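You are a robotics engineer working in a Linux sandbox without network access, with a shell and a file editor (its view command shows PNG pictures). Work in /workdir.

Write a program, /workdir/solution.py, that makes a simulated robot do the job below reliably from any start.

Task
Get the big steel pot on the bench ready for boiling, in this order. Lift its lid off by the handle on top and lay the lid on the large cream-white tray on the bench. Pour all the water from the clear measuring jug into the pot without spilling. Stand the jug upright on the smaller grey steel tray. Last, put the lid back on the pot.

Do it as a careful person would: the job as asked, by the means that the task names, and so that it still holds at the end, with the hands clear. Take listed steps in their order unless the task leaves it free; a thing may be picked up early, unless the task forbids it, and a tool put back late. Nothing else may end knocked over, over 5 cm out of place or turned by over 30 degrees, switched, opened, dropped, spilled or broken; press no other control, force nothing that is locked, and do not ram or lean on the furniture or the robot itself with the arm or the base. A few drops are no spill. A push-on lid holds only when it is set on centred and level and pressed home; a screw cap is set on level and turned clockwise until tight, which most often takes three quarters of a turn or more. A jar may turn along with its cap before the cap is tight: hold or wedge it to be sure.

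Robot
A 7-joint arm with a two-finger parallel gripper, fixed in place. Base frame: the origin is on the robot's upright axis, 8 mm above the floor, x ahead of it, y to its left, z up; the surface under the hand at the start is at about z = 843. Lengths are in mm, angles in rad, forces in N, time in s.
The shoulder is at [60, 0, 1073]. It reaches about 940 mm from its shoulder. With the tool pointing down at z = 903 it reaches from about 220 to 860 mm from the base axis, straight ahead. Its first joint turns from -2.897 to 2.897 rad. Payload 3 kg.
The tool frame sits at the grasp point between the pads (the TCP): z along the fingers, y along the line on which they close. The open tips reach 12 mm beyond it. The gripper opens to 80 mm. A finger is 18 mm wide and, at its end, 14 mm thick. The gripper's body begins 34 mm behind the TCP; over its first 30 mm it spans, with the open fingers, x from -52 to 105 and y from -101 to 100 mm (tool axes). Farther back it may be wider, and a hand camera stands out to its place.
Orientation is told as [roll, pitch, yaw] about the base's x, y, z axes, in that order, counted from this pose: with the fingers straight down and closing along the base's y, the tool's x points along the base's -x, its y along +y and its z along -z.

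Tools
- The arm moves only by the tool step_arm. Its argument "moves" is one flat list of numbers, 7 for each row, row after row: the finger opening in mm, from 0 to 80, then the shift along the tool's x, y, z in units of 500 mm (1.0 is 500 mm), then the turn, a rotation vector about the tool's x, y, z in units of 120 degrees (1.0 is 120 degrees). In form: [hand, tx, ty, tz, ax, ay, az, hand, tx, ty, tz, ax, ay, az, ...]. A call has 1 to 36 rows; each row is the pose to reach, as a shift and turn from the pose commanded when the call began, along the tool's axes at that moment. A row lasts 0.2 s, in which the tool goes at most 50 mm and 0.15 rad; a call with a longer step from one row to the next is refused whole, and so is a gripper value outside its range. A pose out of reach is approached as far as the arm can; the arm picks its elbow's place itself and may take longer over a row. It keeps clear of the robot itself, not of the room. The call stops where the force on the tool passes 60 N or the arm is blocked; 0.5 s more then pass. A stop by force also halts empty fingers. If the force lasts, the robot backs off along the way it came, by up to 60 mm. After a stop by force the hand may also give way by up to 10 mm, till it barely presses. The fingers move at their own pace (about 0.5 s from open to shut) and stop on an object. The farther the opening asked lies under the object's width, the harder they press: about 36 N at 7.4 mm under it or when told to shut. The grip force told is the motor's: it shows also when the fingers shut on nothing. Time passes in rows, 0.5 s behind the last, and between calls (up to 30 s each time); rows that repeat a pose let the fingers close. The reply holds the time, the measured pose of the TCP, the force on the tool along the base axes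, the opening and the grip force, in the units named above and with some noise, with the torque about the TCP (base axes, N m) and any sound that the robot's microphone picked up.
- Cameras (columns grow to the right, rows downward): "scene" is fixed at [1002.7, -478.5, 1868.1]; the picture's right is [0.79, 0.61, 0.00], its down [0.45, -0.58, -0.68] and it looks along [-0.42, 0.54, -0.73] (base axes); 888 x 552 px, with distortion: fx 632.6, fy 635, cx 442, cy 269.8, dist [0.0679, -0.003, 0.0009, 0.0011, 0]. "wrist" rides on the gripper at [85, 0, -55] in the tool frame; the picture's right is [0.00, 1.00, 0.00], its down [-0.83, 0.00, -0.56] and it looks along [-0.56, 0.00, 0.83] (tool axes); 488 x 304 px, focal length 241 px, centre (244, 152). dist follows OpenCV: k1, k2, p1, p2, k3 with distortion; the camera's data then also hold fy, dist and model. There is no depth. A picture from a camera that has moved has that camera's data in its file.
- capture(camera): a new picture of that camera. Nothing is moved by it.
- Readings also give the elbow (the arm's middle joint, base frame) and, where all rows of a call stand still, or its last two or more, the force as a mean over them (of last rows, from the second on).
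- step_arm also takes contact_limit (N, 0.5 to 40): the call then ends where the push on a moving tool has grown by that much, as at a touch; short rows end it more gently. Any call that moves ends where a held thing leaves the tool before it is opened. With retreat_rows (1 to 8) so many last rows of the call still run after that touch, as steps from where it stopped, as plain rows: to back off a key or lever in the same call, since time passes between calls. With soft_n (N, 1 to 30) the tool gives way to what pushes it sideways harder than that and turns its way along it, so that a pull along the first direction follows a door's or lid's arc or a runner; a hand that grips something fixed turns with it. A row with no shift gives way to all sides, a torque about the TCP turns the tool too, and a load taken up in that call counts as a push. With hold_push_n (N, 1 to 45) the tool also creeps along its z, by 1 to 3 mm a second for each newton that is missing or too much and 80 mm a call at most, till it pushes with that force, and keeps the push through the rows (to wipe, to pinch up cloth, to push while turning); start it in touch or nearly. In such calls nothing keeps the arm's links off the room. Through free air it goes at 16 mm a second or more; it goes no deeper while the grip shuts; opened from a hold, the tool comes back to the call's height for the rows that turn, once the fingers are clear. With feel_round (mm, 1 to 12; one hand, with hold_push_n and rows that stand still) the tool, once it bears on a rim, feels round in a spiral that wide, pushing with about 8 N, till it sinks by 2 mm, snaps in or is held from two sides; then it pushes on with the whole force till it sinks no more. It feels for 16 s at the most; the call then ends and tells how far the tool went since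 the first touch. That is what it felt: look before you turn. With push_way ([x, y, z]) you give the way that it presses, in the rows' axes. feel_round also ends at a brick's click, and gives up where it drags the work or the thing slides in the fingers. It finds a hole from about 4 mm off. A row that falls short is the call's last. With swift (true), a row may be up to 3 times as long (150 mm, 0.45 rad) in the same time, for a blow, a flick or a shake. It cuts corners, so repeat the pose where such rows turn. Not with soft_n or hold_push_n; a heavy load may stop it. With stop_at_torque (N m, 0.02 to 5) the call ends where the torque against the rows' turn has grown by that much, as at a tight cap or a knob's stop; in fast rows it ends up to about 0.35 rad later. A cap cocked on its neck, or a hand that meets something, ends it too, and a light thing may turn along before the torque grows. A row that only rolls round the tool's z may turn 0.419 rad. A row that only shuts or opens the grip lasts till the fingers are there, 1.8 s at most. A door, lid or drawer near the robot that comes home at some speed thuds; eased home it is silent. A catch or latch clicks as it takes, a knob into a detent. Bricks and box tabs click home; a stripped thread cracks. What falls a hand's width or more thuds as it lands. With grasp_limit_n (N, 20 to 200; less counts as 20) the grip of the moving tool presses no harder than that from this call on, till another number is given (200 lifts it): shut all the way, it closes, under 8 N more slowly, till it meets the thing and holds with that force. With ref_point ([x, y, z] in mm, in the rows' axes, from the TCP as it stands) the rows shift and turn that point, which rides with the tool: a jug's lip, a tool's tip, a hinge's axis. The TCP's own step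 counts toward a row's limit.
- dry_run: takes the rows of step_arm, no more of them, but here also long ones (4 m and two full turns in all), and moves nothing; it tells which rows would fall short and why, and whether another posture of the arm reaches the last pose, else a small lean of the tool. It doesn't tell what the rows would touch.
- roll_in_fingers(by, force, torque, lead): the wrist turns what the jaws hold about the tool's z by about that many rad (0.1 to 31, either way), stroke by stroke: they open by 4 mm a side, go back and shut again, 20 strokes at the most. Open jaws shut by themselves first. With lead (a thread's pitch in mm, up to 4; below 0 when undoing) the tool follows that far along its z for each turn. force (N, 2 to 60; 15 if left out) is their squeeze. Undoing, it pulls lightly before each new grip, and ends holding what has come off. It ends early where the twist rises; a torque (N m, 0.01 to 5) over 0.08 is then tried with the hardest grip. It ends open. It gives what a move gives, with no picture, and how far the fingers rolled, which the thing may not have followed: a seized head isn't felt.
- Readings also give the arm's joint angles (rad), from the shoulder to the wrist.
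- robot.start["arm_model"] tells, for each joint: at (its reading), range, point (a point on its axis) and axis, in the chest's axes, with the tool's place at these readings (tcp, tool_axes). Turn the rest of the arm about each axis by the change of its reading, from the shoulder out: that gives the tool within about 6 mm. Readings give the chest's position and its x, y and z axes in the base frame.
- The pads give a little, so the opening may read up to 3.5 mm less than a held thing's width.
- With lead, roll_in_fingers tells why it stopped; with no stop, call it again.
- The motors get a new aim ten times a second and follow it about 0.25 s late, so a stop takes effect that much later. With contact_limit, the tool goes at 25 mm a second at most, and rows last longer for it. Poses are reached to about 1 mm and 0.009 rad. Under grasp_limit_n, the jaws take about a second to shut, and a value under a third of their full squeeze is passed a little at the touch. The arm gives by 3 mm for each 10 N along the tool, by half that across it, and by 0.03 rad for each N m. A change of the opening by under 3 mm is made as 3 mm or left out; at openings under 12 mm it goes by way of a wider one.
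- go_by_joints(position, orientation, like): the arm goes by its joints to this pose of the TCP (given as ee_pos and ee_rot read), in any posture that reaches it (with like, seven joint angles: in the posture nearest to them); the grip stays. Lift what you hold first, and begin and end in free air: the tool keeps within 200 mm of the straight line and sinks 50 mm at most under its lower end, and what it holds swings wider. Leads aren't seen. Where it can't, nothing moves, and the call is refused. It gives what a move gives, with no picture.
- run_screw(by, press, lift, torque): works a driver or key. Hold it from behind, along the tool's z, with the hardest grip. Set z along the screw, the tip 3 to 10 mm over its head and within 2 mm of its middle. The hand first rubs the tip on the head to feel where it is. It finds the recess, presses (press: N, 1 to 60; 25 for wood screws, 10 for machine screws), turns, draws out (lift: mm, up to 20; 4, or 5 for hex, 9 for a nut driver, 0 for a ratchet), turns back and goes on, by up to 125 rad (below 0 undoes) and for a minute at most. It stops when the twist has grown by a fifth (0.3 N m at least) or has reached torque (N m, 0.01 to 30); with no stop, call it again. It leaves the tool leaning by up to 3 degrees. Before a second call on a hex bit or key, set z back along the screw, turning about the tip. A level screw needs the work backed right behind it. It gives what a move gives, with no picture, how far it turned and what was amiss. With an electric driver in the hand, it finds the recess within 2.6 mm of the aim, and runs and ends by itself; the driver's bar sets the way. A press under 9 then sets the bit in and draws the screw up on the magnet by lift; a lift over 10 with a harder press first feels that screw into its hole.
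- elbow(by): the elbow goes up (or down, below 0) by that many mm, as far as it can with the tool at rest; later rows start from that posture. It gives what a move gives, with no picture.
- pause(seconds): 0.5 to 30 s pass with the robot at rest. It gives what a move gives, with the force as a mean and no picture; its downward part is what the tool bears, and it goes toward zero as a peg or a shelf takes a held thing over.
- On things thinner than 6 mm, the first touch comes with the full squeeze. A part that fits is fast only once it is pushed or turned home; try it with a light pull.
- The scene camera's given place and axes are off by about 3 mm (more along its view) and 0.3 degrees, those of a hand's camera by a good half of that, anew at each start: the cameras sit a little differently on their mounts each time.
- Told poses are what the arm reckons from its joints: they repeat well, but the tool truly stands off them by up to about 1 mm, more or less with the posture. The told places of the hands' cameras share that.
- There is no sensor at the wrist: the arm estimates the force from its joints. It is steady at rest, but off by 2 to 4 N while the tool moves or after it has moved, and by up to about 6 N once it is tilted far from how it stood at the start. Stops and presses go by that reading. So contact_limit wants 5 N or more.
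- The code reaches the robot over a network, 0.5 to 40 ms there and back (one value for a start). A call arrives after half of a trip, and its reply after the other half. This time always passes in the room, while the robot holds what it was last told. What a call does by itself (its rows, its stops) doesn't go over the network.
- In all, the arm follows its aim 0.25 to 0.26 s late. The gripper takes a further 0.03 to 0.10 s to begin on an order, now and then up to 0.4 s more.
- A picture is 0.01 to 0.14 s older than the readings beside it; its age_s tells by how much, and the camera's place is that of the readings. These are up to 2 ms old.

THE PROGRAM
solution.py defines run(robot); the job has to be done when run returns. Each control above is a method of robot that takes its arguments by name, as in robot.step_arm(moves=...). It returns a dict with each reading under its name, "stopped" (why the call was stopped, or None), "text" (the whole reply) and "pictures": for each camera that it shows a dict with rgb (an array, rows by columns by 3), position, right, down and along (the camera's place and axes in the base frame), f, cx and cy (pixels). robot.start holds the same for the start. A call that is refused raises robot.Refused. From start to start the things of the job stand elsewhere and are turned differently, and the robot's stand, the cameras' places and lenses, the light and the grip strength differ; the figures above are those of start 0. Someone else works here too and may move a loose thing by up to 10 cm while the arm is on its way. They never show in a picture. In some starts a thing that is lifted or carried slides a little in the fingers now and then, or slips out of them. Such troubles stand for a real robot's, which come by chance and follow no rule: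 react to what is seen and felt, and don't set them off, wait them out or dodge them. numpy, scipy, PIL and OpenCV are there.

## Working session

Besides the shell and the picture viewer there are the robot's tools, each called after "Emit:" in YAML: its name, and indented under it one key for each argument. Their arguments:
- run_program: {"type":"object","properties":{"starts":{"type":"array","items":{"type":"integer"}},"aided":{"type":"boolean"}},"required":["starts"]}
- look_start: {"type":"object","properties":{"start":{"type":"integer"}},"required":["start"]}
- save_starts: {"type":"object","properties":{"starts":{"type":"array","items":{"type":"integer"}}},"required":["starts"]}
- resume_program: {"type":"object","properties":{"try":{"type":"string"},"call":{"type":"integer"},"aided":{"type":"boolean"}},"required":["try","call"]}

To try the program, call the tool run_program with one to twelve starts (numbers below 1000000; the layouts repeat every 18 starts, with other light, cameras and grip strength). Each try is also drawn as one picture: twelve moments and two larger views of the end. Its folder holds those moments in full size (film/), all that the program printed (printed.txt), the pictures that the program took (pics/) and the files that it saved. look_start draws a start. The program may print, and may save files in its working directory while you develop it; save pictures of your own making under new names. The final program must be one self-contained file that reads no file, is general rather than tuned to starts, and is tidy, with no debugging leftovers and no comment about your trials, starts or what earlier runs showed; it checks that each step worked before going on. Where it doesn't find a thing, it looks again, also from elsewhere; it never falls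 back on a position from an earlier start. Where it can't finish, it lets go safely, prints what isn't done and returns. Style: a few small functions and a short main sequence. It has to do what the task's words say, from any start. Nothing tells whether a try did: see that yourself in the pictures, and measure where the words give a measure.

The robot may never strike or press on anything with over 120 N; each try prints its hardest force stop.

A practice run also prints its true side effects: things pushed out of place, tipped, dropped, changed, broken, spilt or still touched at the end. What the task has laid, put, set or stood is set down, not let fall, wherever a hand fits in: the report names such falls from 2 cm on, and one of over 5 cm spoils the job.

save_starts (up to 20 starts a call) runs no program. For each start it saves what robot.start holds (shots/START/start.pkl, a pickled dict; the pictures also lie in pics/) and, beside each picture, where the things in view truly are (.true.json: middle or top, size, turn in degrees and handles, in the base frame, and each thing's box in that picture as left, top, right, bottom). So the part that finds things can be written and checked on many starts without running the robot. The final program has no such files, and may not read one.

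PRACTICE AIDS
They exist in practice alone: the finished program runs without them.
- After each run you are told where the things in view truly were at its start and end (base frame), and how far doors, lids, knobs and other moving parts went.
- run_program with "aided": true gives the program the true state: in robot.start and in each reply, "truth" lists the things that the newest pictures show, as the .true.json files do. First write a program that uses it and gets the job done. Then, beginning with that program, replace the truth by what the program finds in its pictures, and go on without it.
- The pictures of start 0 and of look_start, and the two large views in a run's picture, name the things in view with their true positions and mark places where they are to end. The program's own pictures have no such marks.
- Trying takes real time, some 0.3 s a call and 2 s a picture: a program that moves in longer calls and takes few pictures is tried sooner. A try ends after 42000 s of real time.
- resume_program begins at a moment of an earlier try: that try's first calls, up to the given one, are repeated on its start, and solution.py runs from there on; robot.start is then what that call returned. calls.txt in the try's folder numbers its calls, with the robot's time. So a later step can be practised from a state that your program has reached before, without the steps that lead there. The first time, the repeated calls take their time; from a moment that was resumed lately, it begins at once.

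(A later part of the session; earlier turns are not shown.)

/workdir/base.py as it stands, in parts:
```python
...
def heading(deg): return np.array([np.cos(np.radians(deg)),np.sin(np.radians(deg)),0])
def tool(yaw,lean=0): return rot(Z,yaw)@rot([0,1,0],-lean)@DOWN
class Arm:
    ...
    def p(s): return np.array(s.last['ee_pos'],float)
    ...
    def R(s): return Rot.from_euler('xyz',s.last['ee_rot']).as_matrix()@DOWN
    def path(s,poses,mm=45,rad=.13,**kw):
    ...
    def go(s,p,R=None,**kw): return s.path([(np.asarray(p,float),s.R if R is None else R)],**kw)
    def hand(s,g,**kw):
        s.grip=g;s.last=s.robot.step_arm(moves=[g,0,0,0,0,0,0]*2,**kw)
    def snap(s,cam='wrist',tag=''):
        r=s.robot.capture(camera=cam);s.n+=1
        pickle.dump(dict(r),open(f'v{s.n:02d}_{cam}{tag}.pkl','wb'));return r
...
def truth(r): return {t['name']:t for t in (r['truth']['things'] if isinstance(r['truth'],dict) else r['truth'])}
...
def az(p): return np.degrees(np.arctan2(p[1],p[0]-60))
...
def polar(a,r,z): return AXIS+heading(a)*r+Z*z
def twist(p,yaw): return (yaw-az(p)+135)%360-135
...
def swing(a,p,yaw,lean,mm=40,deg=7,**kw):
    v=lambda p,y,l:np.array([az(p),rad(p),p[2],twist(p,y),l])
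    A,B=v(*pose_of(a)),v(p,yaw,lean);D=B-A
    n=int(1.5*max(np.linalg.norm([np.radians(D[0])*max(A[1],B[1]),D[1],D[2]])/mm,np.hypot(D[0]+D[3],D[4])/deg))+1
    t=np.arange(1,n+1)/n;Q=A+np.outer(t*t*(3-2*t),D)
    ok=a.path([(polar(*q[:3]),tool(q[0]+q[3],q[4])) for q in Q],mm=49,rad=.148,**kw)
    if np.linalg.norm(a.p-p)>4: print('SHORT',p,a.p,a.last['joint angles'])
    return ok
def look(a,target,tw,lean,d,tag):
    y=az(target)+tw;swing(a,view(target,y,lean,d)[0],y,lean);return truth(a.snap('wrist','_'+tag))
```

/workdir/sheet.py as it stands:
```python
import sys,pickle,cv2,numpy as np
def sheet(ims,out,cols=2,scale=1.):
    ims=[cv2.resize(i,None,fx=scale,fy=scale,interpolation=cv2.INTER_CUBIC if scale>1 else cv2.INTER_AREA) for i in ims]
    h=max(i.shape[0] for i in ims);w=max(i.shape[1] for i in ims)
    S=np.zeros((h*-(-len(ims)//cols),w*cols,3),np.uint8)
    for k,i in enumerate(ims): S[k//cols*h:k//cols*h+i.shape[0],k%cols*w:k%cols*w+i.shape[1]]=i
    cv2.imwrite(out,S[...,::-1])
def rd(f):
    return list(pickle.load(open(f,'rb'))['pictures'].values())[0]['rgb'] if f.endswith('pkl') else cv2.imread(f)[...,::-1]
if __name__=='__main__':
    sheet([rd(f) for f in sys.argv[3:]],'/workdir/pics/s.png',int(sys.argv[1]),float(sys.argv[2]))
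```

Emit:
run_program:
  starts: [1,2]
  aided: true

```text
start 1: the program ran to its end; ended at 147 s after 103 calls; force stops 0; side effects: none; picture: runs/004_start1/film.png
truly, at the start (base frame, mm): stock pot lid middle [643.0, -190.0, 1078.0], turned -96.0 degrees; customer tray middle [542.0, 165.0, 867.0], turned -6.0 degrees; measuring jug middle [435.0, -194.0, 929.0], turned 97.0 degrees; stock pot middle [741.0, -194.0, 953.0], turned -15.0 degrees; greasy tray middle [332.0, -568.0, 872.0], turned -126.0 degrees; label roll middle [872.0, -296.0, 1486.0], turned -101.0 degrees; empty food tray middle [898.0, -57.0, 1470.0], turned -96.0 degrees
truly, at the end (base frame, mm): stock pot lid middle [741.0, -193.0, 1071.0], turned -96.0 degrees; customer tray middle [542.0, 162.0, 867.0], turned -7.0 degrees; measuring jug middle [330.0, -546.0, 933.0], turned 109.0 degrees; stock pot middle [741.0, -194.0, 953.0], turned -15.0 degrees; greasy tray middle [332.0, -568.0, 872.0], turned -126.0 degrees; empty food tray middle [898.0, -57.0, 1470.0], turned -96.0 degrees; label roll middle [872.0, -296.0, 1486.0], turned -101.0 degrees; label roll middle [861.0, -390.0, 1486.0], turned -98.0 degrees
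truly, parts that move: film wrapper power switch turns from 0 (shut) to 90 (open) degrees: 0 at the start, 0 to 0 on the way, 0 at the end; packing bench drawer one slides from 0 (shut) to 288 (open) mm: 0 at the start, 0 to 0 on the way, 0 at the end; packing bench drawer two slides from 0 (shut) to 288 (open) mm: 0 at the start, 0 to 0 on the way, 0 at the end
 the measured one
upright t 94.9 [539.1, -23.5, 1204.2] [-0.005, -0.002, -2.112] F [1.5, -0.1, -0.9] T [0.0, 0.1, 0.02] gap 0.0 42.5
      {'name': 'measuring jug', 'centre': [512.0, -71.0, 1153.0], 'yaw': 60.0, 'tilt': 16, 'foot_top_z': [1059.0, 1247.0], 'handles': [[550.0, -6.0, 1182.0]]}
STOP stopped in row 4: the force on the tool changed by as much as was asked; the commanded pose now lies on the row's line, as far along as the tool got
down t 104.4 [300.8, -503.4, 997.6] [0.0, -0.007, -1.124] F [0.8, 1.6, -1.7] T [-0.2, 0.19, 0.07] gap 0.0 42.9
      {'name': 'measuring jug', 'centre': [326.0, -552.0, 947.0], 'yaw': 116.0, 'tilt': 15, 'foot_top_z': [854.0, 1041.0], 'handles': [[293.0, -484.0, 975.0]]}
[-0.51, 0.134, -0.628, 2.131, 0.101, 0.897, -0.072]
off t 108.8 [276.4, -451.0, 1237.1] [0.002, 0.0, -1.124] F [1.6, 0.8, -0.5] T [-0.15, 0.15, 0.03] gap 79.9 0.0
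      {'name': 'measuring jug', 'centre': [330.0, -546.0, 933.0], 'yaw': 109.0, 'tilt': 0, 'foot_top_z': [861.0, 1006.0], 'handles': [[303.0, -470.0, 941.0]]}
shut t 133.8 [540.4, 159.7, 922.3] [-0.005, -0.44, 1.195] F [2.9, 1.7, 2.3] T [-0.3, 0.24, 0.19] gap 39.8 47.9
over t 140.5 [741.0, -194.0, 1130.2] [-0.005, -0.438, -0.27] F [0.2, 3.3, -2.2] T [-0.35, 0.01, -0.2] gap 39.8 47.8
      {'name': 'stock pot lid', 'centre': [741.0, -194.0, 1108.0], 'yaw': -96.0, 'tilt': 0, 'foot_top_z': [1077.0, 1138.0], 'handles': [[741.0, -194.0, 1132.0]]}
STOP stopped in row 11: the force on the tool changed by as much as was asked; the commanded pose now lies on the row's line, as far along as the tool got
down t 143.2 [740.8, -192.7, 1094.0] [-0.003, -0.436, -0.276] F [0.4, 1.0, 0.0] T [-0.14, 0.04, -0.03] gap 39.8 48.4
      {'name': 'stock pot lid', 'centre': [741.0, -193.0, 1072.0], 'yaw': -96.0, 'tilt': 0, 'foot_top_z': [1041.0, 1102.0], 'handles': [[741.0, -193.0, 1096.0]]}
      {'name': 'stock pot', 'centre': [741.0, -194.0, 953.0], 'yaw': -15.0, 'tilt': 0, 'foot_top_z': [857.0, 1048.0], 'handles': [[886.0, -232.0, 1018.0], [596.0, -155.0, 1018.0]]}
end t 146.8 [629.9, -162.6, 1248.9] [0.004, -0.143, -0.278] F [1.3, -1.1, 0.6] T [0.12, -0.06, 0.03] gap 79.9 0.1
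      {'name': 'stock pot lid', 'centre': [741.0, -193.0, 1071.0], 'yaw': -96.0, 'tilt': 0, 'foot_top_z': [1041.0, 1101.0], 'handles': [[741.0, -193.0, 1095.0]]}
      {'name': 'stock pot', 'centre': [741.0, -194.0, 953.0], 'yaw': -15.0, 'tilt': 0, 'foot_top_z': [857.0, 1048.0], 'handles': [[886.0, -232.0, 1018.0], [596.0, -155.0, 1018.0]]}

start 2: the program ran to its end; ended at 157 s after 104 calls; force stops 0; side effects: kitchen jug tipped; picture: runs/004_start2/film.png
truly, at the start (base frame, mm): stock pot lid middle [544.0, 397.0, 1065.0], turned -44.0 degrees; customer tray middle [161.0, 412.0, 853.0], turned 149.0 degrees; measuring jug middle [512.0, 51.0, 916.0], turned 43.0 degrees; stock pot middle [599.0, 360.0, 939.0], turned 49.0 degrees; greasy tray middle [759.0, -142.0, 858.0], turned -121.0 degrees
truly, at the end (base frame, mm): stock pot lid middle [600.0, 360.0, 1058.0], turned -49.0 degrees; customer tray middle [161.0, 412.0, 853.0], turned 149.0 degrees; measuring jug middle [672.0, -84.0, 894.0], turned -30.0 degrees; stock pot middle [599.0, 360.0, 939.0], turned 49.0 degrees; greasy tray middle [773.0, -148.0, 858.0], turned -123.0 degrees; label roll middle [767.0, 514.0, 1472.0], turned -48.0 degrees
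truly, parts that move: film wrapper power switch turns from 0 (shut) to 90 (open) degrees: 0 at the start, 0 to 0 on the way, 0 at the end; packing bench drawer one slides from 0 (shut) to 288 (open) mm: 0 at the start, 0 to 0 on the way, 0 at the end; packing bench drawer two slides from 0 (shut) to 288 (open) mm: 0 at the start, 0 to 0 on the way, 0 at the end; utensil steriliser door turns from 0 (shut) to 105 (open) degrees: 0 at the start, 0 to 0 on the way, 0 at the end
2.204] [229.0, 45.1, 1349.1] None
upright t 97.6 [381.4, 356.3, 1189.7] [-0.002, 0.002, 1.904] F [1.5, -0.8, -1.2] T [0.11, 0.08, 0.18] gap 0.0 45.1
      {'name': 'measuring jug', 'centre': [379.0, 351.0, 1113.0], 'yaw': 105.0, 'tilt': 53, 'foot_top_z': [998.0, 1229.0], 'handles': [[368.0, 392.0, 1182.0]]}
STOP stopped in row 3: the force on the tool changed by as much as was asked; the commanded pose now lies on the row's line, as far along as the tool got
down t 106.8 [690.8, -130.6, 1006.9] [-0.023, 0.019, 2.943] F [3.2, -2.5, 11.3] T [0.28, -0.16, 0.07] gap 0.0 44.8
      {'name': 'measuring jug', 'centre': [663.0, -102.0, 945.0], 'yaw': -136.0, 'tilt': 80, 'foot_top_z': [833.0, 1056.0], 'handles': [[650.0, -122.0, 1022.0]]}
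[0.255, 0.384, -0.524, 1.78, 0.25, 1.021, -3.307]
off t 118.8 [549.8, -100.5, 1222.9] [0.0, 0.002, -0.196] F [1.2, -0.8, -0.4] T [0.09, -0.05, -0.04] gap 79.5 0.0
      {'name': 'measuring jug', 'centre': [672.0, -84.0, 894.0], 'yaw': -30.0, 'tilt': 86, 'foot_top_z': [805.0, 982.0], 'handles': [[742.0, -116.0, 870.0]]}
shut t 143.4 [161.7, 412.8, 908.1] [-0.002, -0.442, 2.203] F [1.3, -1.5, 1.6] T [-0.44, 0.24, 0.27] gap 40.0 58.8
over t 150.2 [600.0, 360.0, 1115.6] [-0.002, -0.438, 0.593] F [1.5, -0.5, -4.3] T [0.07, 0.08, 0.38] gap 40.0 59.4
      {'name': 'stock pot lid', 'centre': [601.0, 359.0, 1094.0], 'yaw': -49.0, 'tilt': 0, 'foot_top_z': [1063.0, 1124.0], 'handles': [[601.0, 359.0, 1118.0]]}
STOP stopped in row 11: the force on the tool changed by as much as was asked; the commanded pose now lies on the row's line, as far along as the tool got
down t 153.0 [598.6, 360.8, 1079.7] [0.0, -0.44, 0.592] F [1.7, -0.7, -3.6] T [0.17, 0.02, 0.4] gap 40.0 58.8
      {'name': 'stock pot lid', 'centre': [600.0, 360.0, 1058.0], 'yaw': -49.0, 'tilt': 0, 'foot_top_z': [1028.0, 1088.0], 'handles': [[600.0, 360.0, 1082.0]]}
      {'name': 'stock pot', 'centre': [599.0, 360.0, 939.0], 'yaw': 49.0, 'tilt': 0, 'foot_top_z': [843.0, 1035.0], 'handles': [[697.0, 473.0, 1005.0], [501.0, 247.0, 1005.0]]}
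end t 156.6 [503.3, 296.2, 1234.2] [0.003, -0.138, 0.583] F [2.3, 0.2, -0.8] T [0.04, 0.07, 0.31] gap 79.9 0.1
      {'name': 'stock pot lid', 'centre': [600.0, 360.0, 1058.0], 'yaw': -49.0, 'tilt': 0, 'foot_top_z': [1028.0, 1088.0], 'handles': [[600.0, 360.0, 1082.0]]}
      {'name': 'stock pot', 'centre': [599.0, 360.0, 939.0], 'yaw': 49.0, 'tilt': 0, 'foot_top_z': [843.0, 1035.0], 'handles': [[697.0, 473.0, 1005.0], [501.0, 247.0, 1005.0]]}
```

```bash
cd /workdir && for s in 1 2; do sed -n '/shut flip/,/upright/p' runs/004_start$s/printed.txt | sed "s/'name': 'measuring jug', //; s/, 'foot.*//" | cut -c1-230; done
```

```text
shut flip False t 60.6 [427.4, -136.5, 982.5] [0.006, 0.003, -1.442] F [-0.2, 2.0, 3.3] T [0.03, 0.23, -0.04] gap 21.6 48.5
lifted t 63.9 [429.2, -136.0, 1204.1] [-0.005, 0.007, -1.452] F [0.9, -0.3, -5.2] T [0.36, 0.18, 0.03] gap 21.6 47.8
      {'centre': [435.0, -193.0, 1150.0], 'yaw': 97.0, 'tilt': 1
STOP stopped in row 18: the arm was blocked; the commanded pose is now the measured one
SHORT [ 796.83  -34.88 1242.33] [ 752.2  -34.5 1232.5] [-0.152, 0.311, -0.028, 1.34, 0.506, 1.325, 1.857]
ready t 71.3 [752.2, -34.5, 1232.5] [-0.005, 0.518, -2.119] F [2.3, 1.1, -4.4] T [-0.16, -0.03, 0.2] gap 21.6 47.6
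      {'centre': [752.0, -34.0, 1157.0], 'yaw': 59.0, 'tilt': 48
[-0.152, 0.311, -0.028, 1.34, 0.506, 1.325, 1.857]
STOP stopped in row 3: the arm was blocked (hand on something outside); the commanded pose is now the measured one
tilt 60 t 73.4 [756.5, -32.9, 1230.9] [-0.014, 0.551, -2.122] F [1.6, 2.4, -4.3] T [-0.33, -0.05, 0.03] gap 21.6 47.8
      {'centre': [757.0, -30.0, 1156.0], 'yaw': 58.0, 'tilt': 50
[-0.161, 0.319, -0.023, 1.337, 0.543, 1.318, 1.845] [235.1, -30.0, 1346.9] None
tilt 75 t 77.6 [758.5, -98.4, 1218.9] [0.011, 1.312, -2.101] F [3.9, 2.0, -0.7] T [-0.05, 0.09, 0.29] gap 21.1 47.9
      {'centre': [786.0, -53.0, 1164.0], 'yaw': -140.0, 'tilt': 91
[-0.45, 0.333, 0.063, 1.573, 1.351, 1.34, 1.276] [226.1, -74.0, 1344.9] None
tilt 90 t 81.1 [740.7, -128.8, 1214.9] [-1.218, 1.565, 2.953] F [2.3, 2.0, -1.2] T [0.0, 0.03, 0.19] gap 0.0 42.4
      {'centre': [768.0, -86.0, 1161.0], 'yaw': -122.0, 'tilt': 106
[-0.55, 0.36, 0.08, 1.649, 1.571, 1.497, 1.14] [223.9, -93.0, 1339.9] None
tilt 112 t 86.1 [711.0, -177.7, 1210.9] [3.126, 1.183, 1.024] F [0.9, 4.9, 1.1] T [0.02, 0.18, -0.03] gap 0.0 42.3
      {'centre': [747.0, -120.0, 1180.0], 'yaw': -122.0, 'tilt': 128
[-0.686, 0.456, 0.12, 1.709, 1.827, 1.792, 1.012] [230.9, -127.1, 1321.0] None
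STOP stopped in row 16: the arm was blocked (hand on something outside); the commanded pose is now the measured one
upright t 94.9 [539.1, -23.5, 1204.2] [-0.005, -0.002, -2.112] F [1.5, -0.1, -0.9] T [0.0, 0.1, 0.02] gap 0.0 42.5
shut flip True t 59.7 [554.7, 90.6, 968.0] [-0.002, -0.002, 0.752] F [0.4, -1.6, -1.4] T [0.18, 0.03, 0.09] gap 0.0 45.8
lifted t 63.0 [555.4, 90.8, 1190.2] [0.005, 0.002, 0.751] F [1.7, -0.6, -5.7] T [0.12, -0.05, -0.06] gap 0.0 45.6
      {'centre': [529.0, 66.0, 1129.0], 'yaw': 43.0, 'tilt': 22
ready t 71.3 [513.7, 505.1, 1228.3] [-0.011, -0.615, 1.904] F [0.0, 1.2, -5.3] T [-0.08, -0.15, 0.26] gap 0.0 45.4
      {'centre': [517.0, 504.0, 1152.0], 'yaw': 110.0, 'tilt': 56
[0.661, 0.222, 0.044, 1.503, 0.593, 1.222, -1.351]
tilt 60 t 76.9 [527.5, 467.3, 1224.8] [0.012, -1.045, 1.889] F [-0.1, 2.3, -5.1] T [-0.02, 0.04, 0.4] gap 0.0 44.8
      {'centre': [525.0, 479.0, 1149.0], 'yaw': 106.0, 'tilt': 69
[0.513, 0.152, 0.049, 1.716, 1.098, 1.227, -1.714] [169.9, 66.8, 1372.9] None
tilt 75 t 80.5 [537.5, 435.6, 1204.4] [-0.001, -1.309, 1.897] F [-0.3, 2.2, -2.3] T [-0.09, 0.13, 0.32] gap 0.0 45.7
      {'centre': [529.0, 465.0, 1135.0], 'yaw': 102.0, 'tilt': 84
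[0.428, 0.155, 0.033, 1.838, 1.379, 1.34, -1.955] [178.1, 57.0, 1371.9] None
tilt 90 t 84.1 [549.0, 401.7, 1200.5] [-2.981, -1.565, -1.405] F [0.9, 1.2, -2.2] T [0.02, 0.0, 0.12] gap 0.0 45.4
      {'centre': [535.0, 448.0, 1142.0], 'yaw': -67.0, 'tilt': 99
[0.342, 0.199, 0.017, 1.901, 1.588, 1.545, -2.101] [195.0, 49.1, 1366.1] None
tilt 112 t 89.0 [567.3, 348.8, 1197.4] [-3.131, -1.19, -1.253] F [0.3, 2.2, -4.0] T [0.16, 0.04, 0.07] gap 0.0 45.6
      {'centre': [548.0, 412.0, 1161.0], 'yaw': -70.0, 'tilt': 120
[0.281, 0.309, -0.044, 1.95, 1.829, 1.883, -2.204] [229.0, 45.1, 1349.1] None
upright t 97.6 [381.4, 356.3, 1189.7] [-0.002, 0.002, 1.904] F [1.5, -0.8, -1.2] T [0.11, 0.08, 0.18] gap 0.0 45.1
```

View /workdir/runs/004_start1/film.png

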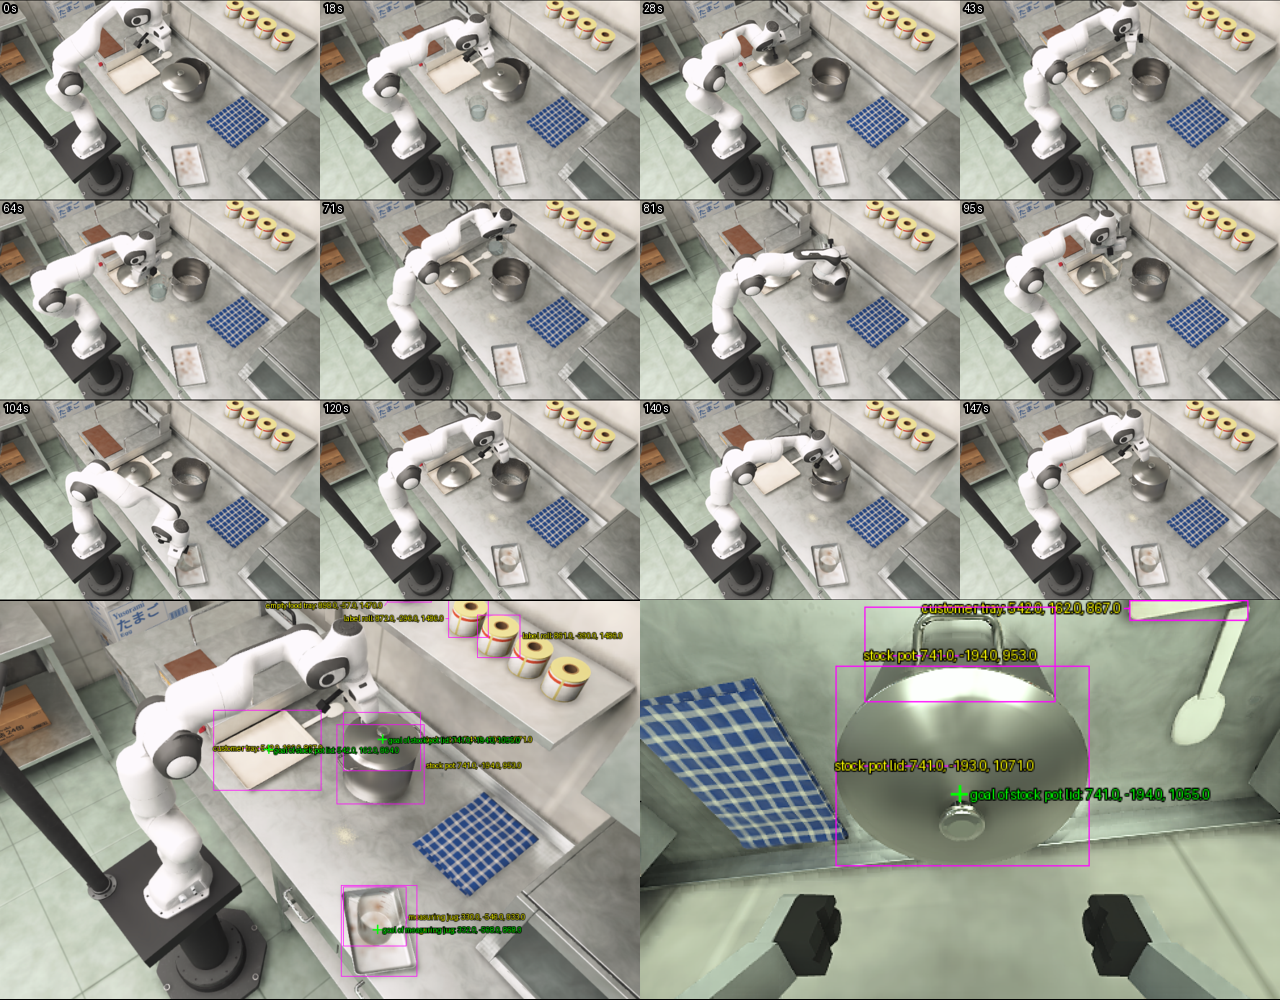

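```bash
cd /workdir && cat base.py > solution.py; cat >> solution.py <<'E'
def run(robot):
    a=Arm(robot);T=truth(robot.start);z0=T['measuring jug']['foot_top_z'][0]
    def jug():
        j=truth(a.last).get('measuring jug') or truth(a.snap('scene'))['measuring jug'];h=heading(j['yaw']);c=np.array(j['centre'])-14*h;c[2]=z0;return c,h,j
    c,h,j=jug();yaw=j['yaw'];a.grip=0
    swing(a,c+75*h+Z*170,yaw,0)
    for r in(72,85,100):
        a.go(c+r*h+Z*162);a.go(c+r*h+Z*125,mm=1.5,contact_limit=5);print('top',r,a.p[2]-z0-12,jug()[2]['tilt'],a.last['contact_force']);a.go(c+r*h+Z*162)
    a.hand(50)
    for r,z in[(73,147),(73,143),(73,139),(73,135),(73,131),(69,134),(82,134),(88,131),(88,126)]:
        c,h,j=jug();g=c+r*h+Z*z;R=tool(j['yaw'],0)
        a.go(g,R,mm=15);a.hand(0);o=[r,round(a.p[2]-z0,1),a.last['finger_gap'],a.last['gripper_force'],jug()[2]['tilt']]
        if a.last['finger_gap']>15:
            a.go(g+Z*25,R,mm=8);o+=['lift',a.last['finger_gap'],jug()[2]['tilt'],a.last['contact_force'][2]]
            a.last=robot.pause(seconds=15);o+=['later',a.last['finger_gap'],jug()[2]['tilt'],jug()[2]['centre'][2]-z0-72.5]
            a.last=robot.step_arm(moves=[0,0,0,-.12,0,0,0,0,0,0,0,0,0,0]*5,swift=True);o+=['shaken',a.last['finger_gap'],jug()[2]['tilt'],jug()[2]['centre'][2]-z0-72.5]
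            if z==135: a.snap()
            a.go(g,R,mm=4,contact_limit=8)
        print(*o);a.hand(50)
E
```

```text
(no output)
```

Emit:
run_program:
  starts: [2,0]
  aided: true

```text
start 2: the program ran to its end; ended at 244 s after 75 calls; force stops 0; side effects: none; picture: runs/005_start2/film.png
truly, at the start (base frame, mm): stock pot lid middle [544.0, 397.0, 1065.0], turned -44.0 degrees; customer tray middle [161.0, 412.0, 853.0], turned 149.0 degrees; measuring jug middle [512.0, 51.0, 916.0], turned 43.0 degrees; stock pot middle [599.0, 360.0, 939.0], turned 49.0 degrees; greasy tray middle [759.0, -142.0, 858.0], turned -121.0 degrees
truly, at the end (base frame, mm): stock pot lid middle [544.0, 397.0, 1065.0], turned -44.0 degrees; customer tray middle [161.0, 412.0, 853.0], turned 149.0 degrees; measuring jug middle [524.0, 55.0, 916.0], turned 43.0 degrees; stock pot middle [599.0, 360.0, 939.0], turned 49.0 degrees; greasy tray middle [759.0, -142.0, 858.0], turned -121.0 degrees; packing bench drawer one middle [504.0, 108.0, 715.0], slid to 0.0 (shut 0.0, open 288.0); packing bench drawer two middle [766.0, -144.0, 715.0], slid to 0.0 (shut 0.0, open 288.0); tea towel middle [940.0, 264.0, 846.0], its own corners [[742.0, 222.0, 844.0], [747.0, 220.0, 846.0], [751.0, 226.0, 847.0], [754.0, 229.0, 849.0]], 27% lying open
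truly, parts that move: packing bench drawer one slides from 0 (shut) to 288 (open) mm: 0 at the start, 0 to 0 on the way, 0 at the end; packing bench drawer two slides from 0 (shut) to 288 (open) mm: 0 at the start, 0 to 0 on the way, 0 at the end
STOP stopped in row 10: the force on the tool changed by as much as was asked; the commanded pose now lies on the row's line, as far along as the tool got
top 72 139.89999999999998 0 [1.0, -0.3, -0.1]
STOP stopped in row 10: the force on the tool changed by as much as was asked; the commanded pose now lies on the row's line, as far along as the tool got
top 85 139.60000000000002 0 [0.5, 0.4, 0.0]
STOP stopped in row 13: the force on the tool changed by as much as was asked; the commanded pose now lies on the row's line, as far along as the tool got
top 100 134.79999999999995 0 [-0.1, -0.1, -0.4]
73 146.7 21.1 58.6 0 lift 21.1 0 -7.8 later 21.5 0 25.5 shaken 21.5 1 24.5
STOP stopped in row 7: the force on the tool changed by as much as was asked; the commanded pose now lies on the row's line, as far along as the tool got
73 143.2 21.8 58.6 0 lift 21.8 1 -5.9 later 21.8 1 25.5 shaken 21.8 3 21.5
STOP stopped in row 7: the force on the tool changed by as much as was asked; the commanded pose now lies on the row's line, as far along as the tool got
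73 138.6 21.8 58.4 0 lift 21.8 0 -7.0 later 21.8 0 25.5 shaken 21.8 2 26.5
73 135.0 21.8 58.5 0 lift 21.8 0 -7.3 later 21.8 1 25.5 shaken 21.8 0 27.5
73 128.7 21.8 58.9 0 lift 21.8 1 -5.6 later 21.8 0 27.5 shaken 21.8 1 28.5
69 133.5 21.5 59.2 0 lift 21.5 0 -5.9 later 21.5 0 26.5 shaken 21.5 0 25.5
82 133.4 21.8 58.5 0 lift 21.8 0 -6.1 later 21.8 1 25.5 shaken 21.8 1 25.5
88 130.8 21.8 58.9 0 lift 21.8 0 -6.7 later 21.8 0 26.5 shaken 21.8 0 24.5
88 126.2 21.8 59.5 0 lift 21.8 1 -6.4 later 21.8 1 25.5 shaken 21.8 2 24.5

start 0: the program ran to its end; ended at 197 s after 67 calls; force stops 1, the hardest at 71 N; side effects: none; picture: runs/005_start0/film.png
truly, at the start (base frame, mm): stock pot lid middle [566.0, 285.0, 1064.0], turned -52.0 degrees; customer tray middle [224.0, 373.0, 852.0], turned -122.0 degrees; measuring jug middle [432.0, 37.0, 915.0], turned 122.0 degrees; stock pot middle [657.0, 289.0, 938.0], turned 37.0 degrees; greasy tray middle [698.0, -151.0, 857.0], turned -26.0 degrees; empty food tray middle [653.0, 558.0, 1455.0], turned -52.0 degrees; label roll middle [803.0, 370.0, 1471.0], turned -56.0 degrees
truly, at the end (base frame, mm): stock pot lid middle [586.0, 303.0, 1064.0], turned -51.0 degrees; customer tray middle [224.0, 373.0, 852.0], turned -122.0 degrees; measuring jug middle [401.0, 149.0, 915.0], turned 117.0 degrees; stock pot middle [657.0, 289.0, 938.0], turned 37.0 degrees; greasy tray middle [698.0, -151.0, 857.0], turned -26.0 degrees; packing bench drawer one middle [488.0, 4.0, 714.0], slid to 0.0 (shut 0.0, open 288.0); rice paddle middle [442.0, 582.0, 847.0], turned -52.0 degrees
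truly, parts that move: packing bench drawer one slides from 0 (shut) to 288 (open) mm: 0 at the start, 0 to 0 on the way, 0 at the end; film wrapper power switch turns from 0 (shut) to 90 (open) degrees: 0 at the start, 0 to 0 on the way, 0 at the end
STOP stopped in row 10: the force on the tool changed by as much as was asked; the commanded pose now lies on the row's line, as far along as the tool got
top 72 139.70000000000005 0 [-1.4, -0.4, 1.0]
STOP stopped in row 10: the force on the tool changed by as much as was asked; the commanded pose now lies on the row's line, as far along as the tool got
top 85 139.5 0 [-1.5, 0.5, 0.2]
STOP stopped in row 13: the force on the tool changed by as much as was asked; the commanded pose now lies on the row's line, as far along as the tool got
top 100 135.10000000000002 0 [-2.1, 0.0, 1.3]
STOP stopped in row 2: the force on the tool changed by as much as was asked; the commanded pose now lies on the row's line, as far along as the tool got
73 146.2 21.4 36.2 0 lift 21.8 14 -4.0 later 21.6 14 13.5 shaken 21.9 35 23.5
73 142.1 0.0 27.6 15
STOP stopped in row 7: the force on the tool changed by as much as was asked; the commanded pose now lies on the row's line, as far along as the tool got
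73 138.9 21.8 36.2 2 lift 21.8 2 -4.2 later 21.8 3 27.5 shaken 21.8 5 25.5
STOP stopped in row 4: the force on the tool changed by as much as was asked; the commanded pose now lies on the row's line, as far along as the tool got
73 134.9 21.9 35.9 0 lift 21.9 2 -6.7 later 21.9 10 15.5 shaken 21.9 12 14.5
STOP stopped in row 3: the force on the tool changed by as much as was asked; the commanded pose now lies on the row's line, as far along as the tool got
73 130.5 22.1 36.1 0 lift 22.1 1 -4.4 later 22.1 1 25.5 shaken 22.1 15 13.5
STOP stopped in row 7: the force on the tool changed by as much as was asked; the commanded pose now lies on the row's line, as far along as the tool got
69 132.6 21.8 35.8 0 lift 21.8 1 -3.6 later 21.8 2 26.5 shaken 21.8 6 22.5
STOP stopped in row 2: the force on the tool changed by as much as was asked; the commanded pose now lies on the row's line, as far along as the tool got
82 133.5 21.9 35.8 0 lift 21.9 1 -5.7 later 21.9 2 24.5 shaken 21.9 14 13.5
88 155.3 12.0 0.1 6
88 126.1 22.1 35.9 0 lift 22.1 0 -5.3 later 22.1 0 25.5 shaken 21.9 16 15.5
```

```bash
cd /workdir && ls runs/004_start2/*.pkl | xargs -n1 basename | tr '\n' ' '; python3 sheet.py 3 1 runs/004_start1/*prejug* $(ls runs/004_start1/*heldjug* | head -1) $(ls runs/004_start1/*pour* | head -1) runs/004_start2/*prejug* runs/005_start2/v0*wrist.pkl $(ls runs/004_start2/*pour* | head -1) $(ls runs/004_start2/*prelid* | head -1) $(ls runs/004_start2/*heldlid* | tail -1) $(ls runs/004_start2/*_pot* | tail -1)
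```

```text
v00_start.pkl v01_wrist_survey.pkl v02_wrist_survey.pkl v03_wrist_survey.pkl v04_wrist_lid.pkl v05_wrist_lid.pkl v06_wrist_lid.pkl v07_wrist_prelid.pkl v08_wrist_heldlid.pkl v09_scene.pkl v10_scene.pkl v11_wrist_heldlid.pkl v12_scene.pkl v13_wrist_pot.pkl v14_wrist_pot.pkl v15_wrist_jug.pkl v16_wrist_jug.pkl v17_wrist_jug.pkl v18_wrist_prejug.pkl v19_wrist_heldjug.pkl v20_scene.pkl v21_scene.pkl v22_scene.pkl v23_scene.pkl v24_wrist_pour.pkl v25_scene.pkl v26_wrist_pour.pkl v27_scene.pkl v28_wrist_pour.pkl v29_scene.pkl v30_wrist_pour.pkl v31_scene.pkl v32_wrist_heldjug.pkl v33_scene.pkl v34_scene.pkl v35_scene.pkl v36_wrist_placed.pkl v37_wrist_pot.pkl v38_wrist_pot.pkl v39_wrist_pot.pkl v40_scene.pkl v41_wrist_lid.pkl v42_wrist_lid.pkl v43_wrist_prelid.pkl v44_scene.pkl v45_wrist_heldlid.pkl v46_scene.pkl v47_wrist_end.pkl v48_scene.pkl 
```

View /workdir/pics/s.png

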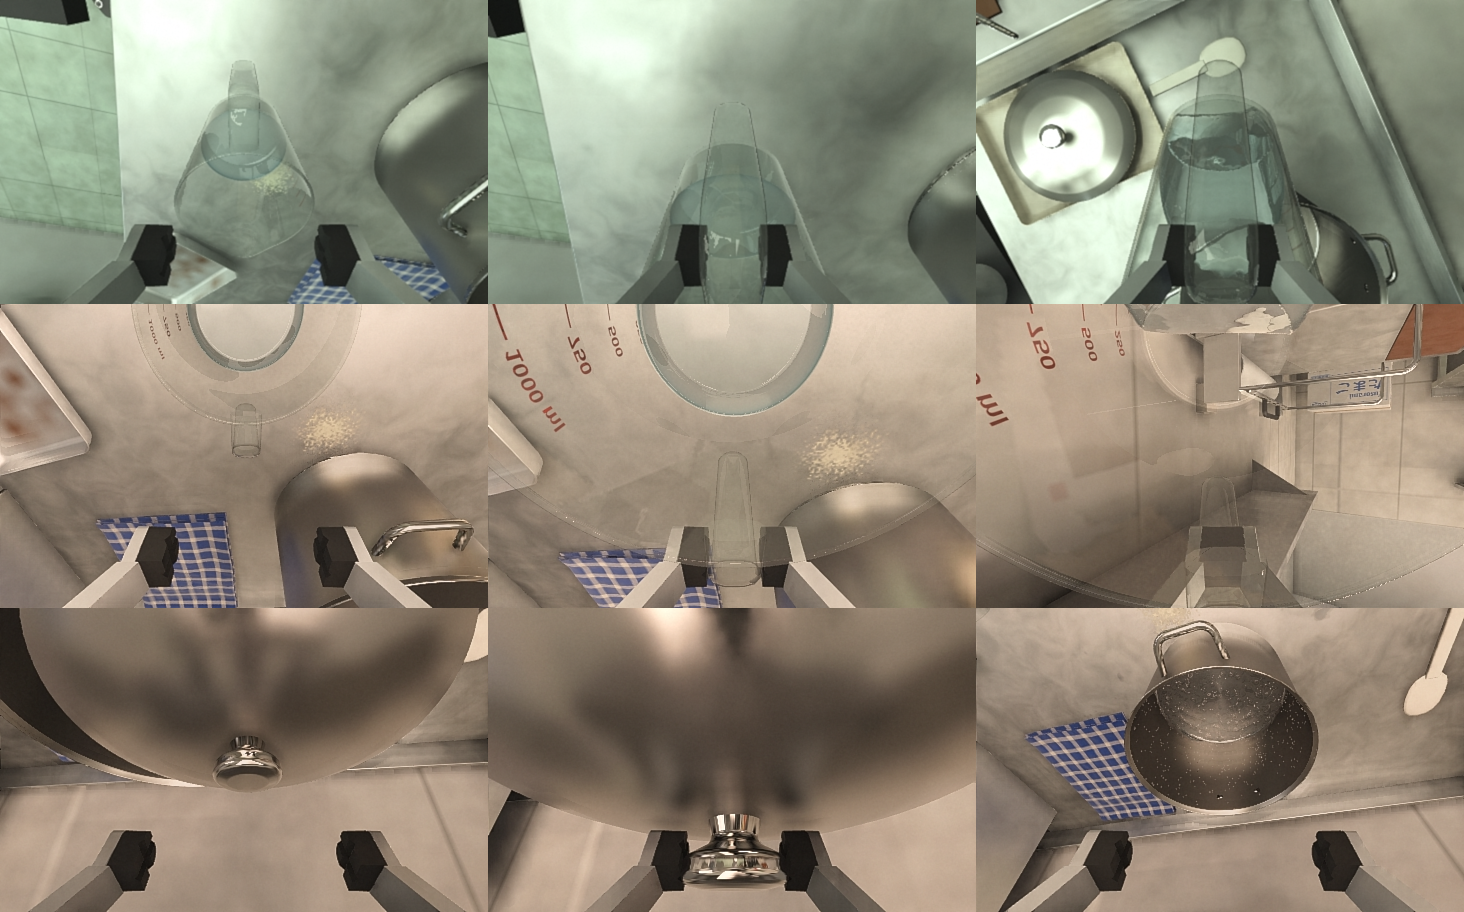

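```bash
cd /workdir && cat base.py > solution.py; cat >> solution.py <<'E'
def run(robot):
    a=Arm(robot);T=truth(robot.start);z0=T['measuring jug']['foot_top_z'][0]
    def jug():
        j=truth(a.last).get('measuring jug') or truth(a.snap('scene'))['measuring jug'];h=heading(j['yaw']);c=np.array(j['centre'])-14*h;c[2]=z0;return c,h,j
    c0,h0,j0=jug();yaw=j0['yaw']+180
    swing(a,c0+75*h0+Z*190,yaw,0)
    for r,z,l in[(70,137,0),(67,137,0),(65,137,0),(67,133,0),(69,137,12),(66,137,12),(66,133,12),(63,135,12),(67,135,25),(66,135,6),(90,134,0)]:
        c,h,j=jug();g=c+r*h+Z*z;R=tool(j['yaw']+180,l)
        a.go(g,R,mm=15);a.hand(0);o=[r,round(a.p[2]-z0,1),l,a.last['finger_gap'],a.last['gripper_force'],jug()[2]['tilt'],'pushed',round((c-jug()[0])@h,1)]
        g=c0+r*h0+Z*z;R=tool(yaw,l)
        if a.last['finger_gap']>15:
            a.go(a.p+Z*30,mm=8);a.go(g+Z*30,R,mm=8);o+=['lift',a.last['finger_gap'],jug()[2]['tilt']]
            a.last=robot.pause(seconds=15);o+=['later',jug()[2]['tilt']]
            a.last=robot.step_arm(moves=[0,*(R.T@Z*.12),0,0,0,0,0,0,0,0,0,0]*5,swift=True);o+=['shaken',a.last['finger_gap'],jug()[2]['tilt'],jug()[2]['centre'][2]-z0-102.5]
            a.last=robot.step_arm(moves=[v for k in range(1,9) for v in [0,*(-R.T@Z*k*.008),0,0,0]],contact_limit=8)
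        print(*o);a.hand(80)
E
```

```text
(no output)
```

Emit:
run_program:
  starts: [0,17]
  aided: true

```text
start 0: the program ran to its end; ended at 288 s after 89 calls; force stops 0; side effects: none; picture: runs/006_start0/film.png
truly, at the start (base frame, mm): stock pot lid middle [566.0, 285.0, 1064.0], turned -52.0 degrees; customer tray middle [224.0, 373.0, 852.0], turned -122.0 degrees; measuring jug middle [432.0, 37.0, 915.0], turned 122.0 degrees; stock pot middle [657.0, 289.0, 938.0], turned 37.0 degrees; greasy tray middle [698.0, -151.0, 857.0], turned -26.0 degrees; empty food tray middle [653.0, 558.0, 1455.0], turned -52.0 degrees; label roll middle [803.0, 370.0, 1471.0], turned -56.0 degrees
truly, at the end (base frame, mm): stock pot lid middle [566.0, 285.0, 1064.0], turned -52.0 degrees; customer tray middle [224.0, 373.0, 852.0], turned -122.0 degrees; measuring jug middle [417.0, 83.0, 915.0], turned 122.0 degrees; stock pot middle [657.0, 289.0, 938.0], turned 37.0 degrees; greasy tray middle [698.0, -151.0, 857.0], turned -26.0 degrees; packing bench drawer one middle [488.0, 4.0, 714.0], slid to 0.0 (shut 0.0, open 288.0)
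truly, parts that move: packing bench drawer one slides from 0 (shut) to 288 (open) mm: 0 at the start, 0 to 0 on the way, 0 at the end
70 136.0 0 21.8 35.5 0 pushed -0.8 lift 21.8 1 later 3 shaken 21.8 8 -5.5
67 136.9 0 21.6 35.6 0 pushed 0.0 lift 21.6 0 later 1 shaken 21.6 3 -1.5
65 137.5 0 21.4 35.4 0 pushed 0.5 lift 21.4 0 later 0 shaken 21.6 3 -2.5
67 132.7 0 21.8 36.2 0 pushed 0.0 lift 21.8 0 later 0 shaken 21.8 5 -3.5
69 137.1 12 21.8 36.3 0 pushed 0.0 lift 21.8 1 later 1 shaken 21.8 4 -2.5
66 137.4 12 21.8 36.2 0 pushed 1.4 lift 21.8 0 later 0 shaken 21.8 1 -0.5
66 132.9 12 21.8 35.4 0 pushed 0.5 lift 21.8 0 later 0 shaken 21.8 1 1.5
63 133.4 12 21.8 36.8 0 pushed 3.6 lift 21.8 1 later 0 shaken 21.8 0 2.5
67 134.8 25 21.9 35.8 0 pushed 2.2 lift 21.9 0 later 0 shaken 21.8 1 -0.5
66 134.3 6 21.8 35.5 0 pushed 0.0 lift 21.8 0 later 0 shaken 21.8 4 -2.5
90 134.0 0 21.9 35.5 0 pushed 0.0 lift 21.9 14 later 14 shaken 21.9 17 -14.5

start 17: the program ran to its end; ended at 294 s after 89 calls; force stops 0; side effects: none; picture: runs/006_start17/film.png
truly, at the start (base frame, mm): stock pot lid middle [546.0, 465.0, 1068.0], turned -45.0 degrees; customer tray middle [192.0, 513.0, 857.0], turned -166.0 degrees; measuring jug middle [505.0, 91.0, 919.0], turned 135.0 degrees; stock pot middle [584.0, 427.0, 943.0], turned 45.0 degrees; greasy tray middle [769.0, -83.0, 862.0], turned 72.0 degrees
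truly, at the end (base frame, mm): stock pot lid middle [546.0, 465.0, 1068.0], turned -45.0 degrees; customer tray middle [192.0, 513.0, 857.0], turned -166.0 degrees; measuring jug middle [495.0, 98.0, 919.0], turned 135.0 degrees; stock pot middle [584.0, 427.0, 943.0], turned 45.0 degrees; greasy tray middle [769.0, -83.0, 862.0], turned 72.0 degrees; packing bench drawer one middle [501.0, 177.0, 719.0], slid to 0.0 (shut 0.0, open 288.0)
truly, parts that move: packing bench drawer one slides from 0 (shut) to 288 (open) mm: 0 at the start, 0 to 0 on the way, 0 at the end; packing bench drawer two slides from 0 (shut) to 288 (open) mm: 0 at the start, 0 to 0 on the way, 0 at the end
70 136.5 0 21.7 27.1 0 pushed 0.0 lift 21.7 0 later 0 shaken 21.7 1 0.5
67 135.1 0 21.8 27.0 0 pushed -0.7 lift 21.8 1 later 1 shaken 21.8 1 2.5
65 136.3 0 21.6 27.2 0 pushed 0.7 lift 21.6 0 later 0 shaken 21.7 2 -0.5
67 133.1 0 21.8 26.8 0 pushed 0.0 lift 21.8 0 later 0 shaken 21.8 5 -3.5
69 136.8 12 21.8 26.5 0 pushed 0.0 lift 21.8 0 later 0 shaken 21.8 4 -2.5
66 137.1 12 21.8 27.2 0 pushed 1.4 lift 21.8 0 later 0 shaken 21.8 0 -0.5
66 132.8 12 21.8 26.9 0 pushed 0.0 lift 21.8 0 later 0 shaken 21.8 0 -0.5
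STOP stopped in row 4: the held thing left the tool; the commanded pose is now the measured one
63 133.2 12 21.8 26.8 0 pushed 3.5 lift 0.0 0 later 0 shaken 0.0 0 -30.5
STOP stopped in row 4: the held thing left the tool; the commanded pose is now the measured one
67 134.8 25 21.8 27.0 0 pushed 2.2 lift 0.0 0 later 0 shaken 0.0 0 -30.5
66 134.7 6 21.8 27.0 0 pushed 0.0 lift 21.8 1 later 0 shaken 21.8 4 -2.5
90 134.0 0 21.8 26.6 0 pushed -0.0 lift 21.8 0 later 0 shaken 21.8 8 -9.5
```

```bash
cd /workdir && cat > aided.py <<'E'
import builtins
LOG=open('log.txt','w')
def print(*a): builtins.print(*a,file=LOG,flush=True)
class Spy:
    def __init__(s,r): s.r=r;s.start=r.start;s.T=truth(r.start);s.gap=80
    def __getattr__(s,n):
        def f(**k):
            o=getattr(s.r,n)(**k)
            for name,t in truth(o).items():
                if name in s.T and name in('stock pot','stock pot lid','measuring jug','greasy tray','customer tray'):
                    d=np.array(t['centre'])-s.T[name]['centre']
                    if np.linalg.norm(d)>6 and abs(d[2])<2 and (o.get('finger_gap',0)>55 or 'tray' in name or name=='stock pot'): print('MOVED',name,d,t['yaw']-s.T[name]['yaw'],o.get('time'),o.get('ee_pos'))
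                s.T[name]=t
            for k in o:
                if 'sound' in k or 'hear' in k: print('SOUND',k,o[k],o['time'])
            return o
        return f
def run(robot):
    robot=Spy(robot);a=Arm(robot);T=robot.T;z0=T['stock pot']['foot_top_z'][0]
    pickle.dump(dict(robot.start),open('v00_start.pkl','wb'))
    C=lambda n:np.array(T[n]['centre'])
    def rel(tag,n):
        t=T[n];print(tag,a.last['time'],'in hand',a.R.T@(np.array(t['handles'][0])-a.p),a.R.T@(C(n)-a.p),'tilt',t['tilt'],'gap',a.last['finger_gap'],a.last['gripper_force'],'F',a.last['contact_force'])
    k=C('stock pot lid')
    for da in(-45,-5,35):
        swing(a,polar(az(k)+da,400,1300),az(k)+da,-15);a.snap('wrist','_survey')
    for tw in(35,-35): look(a,C('stock pot lid'),tw,8,310,'lid')
    def take_lid(tw,z):
        for i in range(4):
            k=np.array(T['stock pot lid']['handles'][0]);R=tool(az(k)+tw,25);a.grip=80
            swing(a,k-R[:,2]*70,az(k)+tw,25);a.snap('wrist','_prelid')
            k=np.array(T['stock pot lid']['handles'][0])
            a.path([(k-R[:,2]*70,R),(k,R)],mm=20);a.hand(0);rel('shut','stock pot lid');k[2]=z
            if a.go(k,mm=15) and a.last['finger_gap']>30: break
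        a.snap('wrist','_heldlid');rel('lifted','stock pot lid');a.snap('scene')
    take_lid(0,z0+275)
    t=C('customer tray');t[2]=z0+275
    swing(a,t,az(t)+50,25);t=C('customer tray');t[2]=z0+54+30;a.go(t,mm=25);a.snap('wrist','_heldlid');rel('over tray','stock pot lid')
    a.go(t-Z*35,mm=4,contact_limit=6)
    a.hand(80);a.go(a.p+Z*280);print('lid off by',C('stock pot lid')-C('customer tray'),T['stock pot lid']['tilt'])
    for tw in(35,-35): look(a,C('stock pot')+Z*95,tw,8,310,'pot')
    def jug():
        j=T['measuring jug'];h=heading(j['yaw']);c=np.array(j['centre'])-14*h;c[2]=z0;return c,h,j['yaw']
    for tw,l,d in[(-50,-12,320),(50,-12,320),(0,-34,300)]: look(a,jug()[0]+Z*80,tw,l,d,'jug')
    for i in range(5):
        c,h,hy=jug();g=c+66*h+Z*136;flip=not -100<twist(g,hy+180)<135;yaw=hy+(0 if flip else 180);a.grip=80;sg=1 if flip else -1
        swing(a,g+Z*110,yaw,-12*sg);a.snap('wrist','_prejug')
        if np.linalg.norm(jug()[0]-c)>3: continue
        a.go(g,mm=15);a.hand(0);rel(f'shut flip {flip}','measuring jug');a.snap('wrist','_heldjug')
        if swing(a,g+Z*215,yaw,-12*sg,mm=25) and a.last['finger_gap']>15: break
    rel('lifted','measuring jug');a.snap('wrist','_heldjug');a.snap('scene')
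    P=C('stock pot');P[2]=z0+191;dy=az(P)-110;d=heading(dy);yaw=dy+180*flip
    def pp(tau):
        s,c=np.sin(np.radians(tau)),np.cos(np.radians(tau))
        lip=P-np.interp(tau,[30,45,60],[130,80,45])*heading(az(P))-15*d+Z*(16+max(4,145*c-24*s))
        return lip+138.5*(s*Z-c*d)-9*(c*Z+s*d),tool(yaw,sg*(tau-12))
    p=pp(30)[0]
    swing(a,polar(az(p),480,a.p[2]),yaw,-12*sg,mm=25,deg=6)
    swing(a,p,yaw,sg*18,mm=20,deg=4);rel('ready','measuring jug');a.snap('scene')
    for lo,hi in[(30,55),(55,65),(65,75),(75,111)]:
        a.path([pp(t) for t in np.arange(lo+1,hi+.1,1)]);rel(f'tilt {hi}','measuring jug');a.snap('wrist','_pour')
    a.last=robot.pause(seconds=2)
    a.path([pp(t) for t in np.arange(110,29,-5)])
    swing(a,polar(az(p),480,z0+351),yaw,-12*sg);a.snap('wrist','_heldjug');rel('upright','measuring jug');a.snap('scene')
    for i in range(2):
        t=C('greasy tray');t[2]=z0+139;t-=66*heading(az(t));yaw=az(t)+165*flip
        if i==0: swing(a,polar(az(t),550,z0+351),yaw,-12*sg)
        swing(a,t+Z*70,yaw,-12*sg)
    a.snap('wrist','_heldjug');rel('over tray','measuring jug');a.go(t+Z*20,mm=15)
    a.go(t-Z*8,mm=4,contact_limit=6);print('down',a.p[2]-z0)
    a.hand(80);a.go(a.p+Z*60);swing(a,polar(az(t),500,z0+380),az(t),0);a.snap('wrist','_placed');print('jug off by',jug()[0]-C('greasy tray'),T['measuring jug']['tilt'])
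    for tw in(-35,35): look(a,C('stock pot')+Z*95,tw,8,310,'pot')
    a.snap('scene');k=C('stock pot lid')
    swing(a,polar(az(k),420,z0+380),az(k),0)
    for tw in(-20,50): look(a,C('stock pot lid'),tw,-10,330,'lid')
    take_lid(50,z0+275);P=C('stock pot');P[2]=z0+275
    swing(a,P,az(P),25);P=C('stock pot');P[2]=z0+265;a.go(P);a.snap('wrist','_heldlid');rel('over pot','stock pot lid')
    e=heading(np.random.rand()*360)*np.random.rand()*6;a.go(P+e);print('aim error',C('stock pot lid')-C('stock pot'))
    a.go(P+e-Z*40,mm=4,contact_limit=6);print('down',a.p[2]-z0);a.hand(80);a.go(a.p-a.R[:,2]*80)
    for tw in(-35,35): look(a,P-Z*50,tw,8,310,'end')
    print('end',C('stock pot lid')-C('stock pot'),T['stock pot lid']['tilt'])
E
cat base.py aided.py > solution.py
```

```text
(no output)
```

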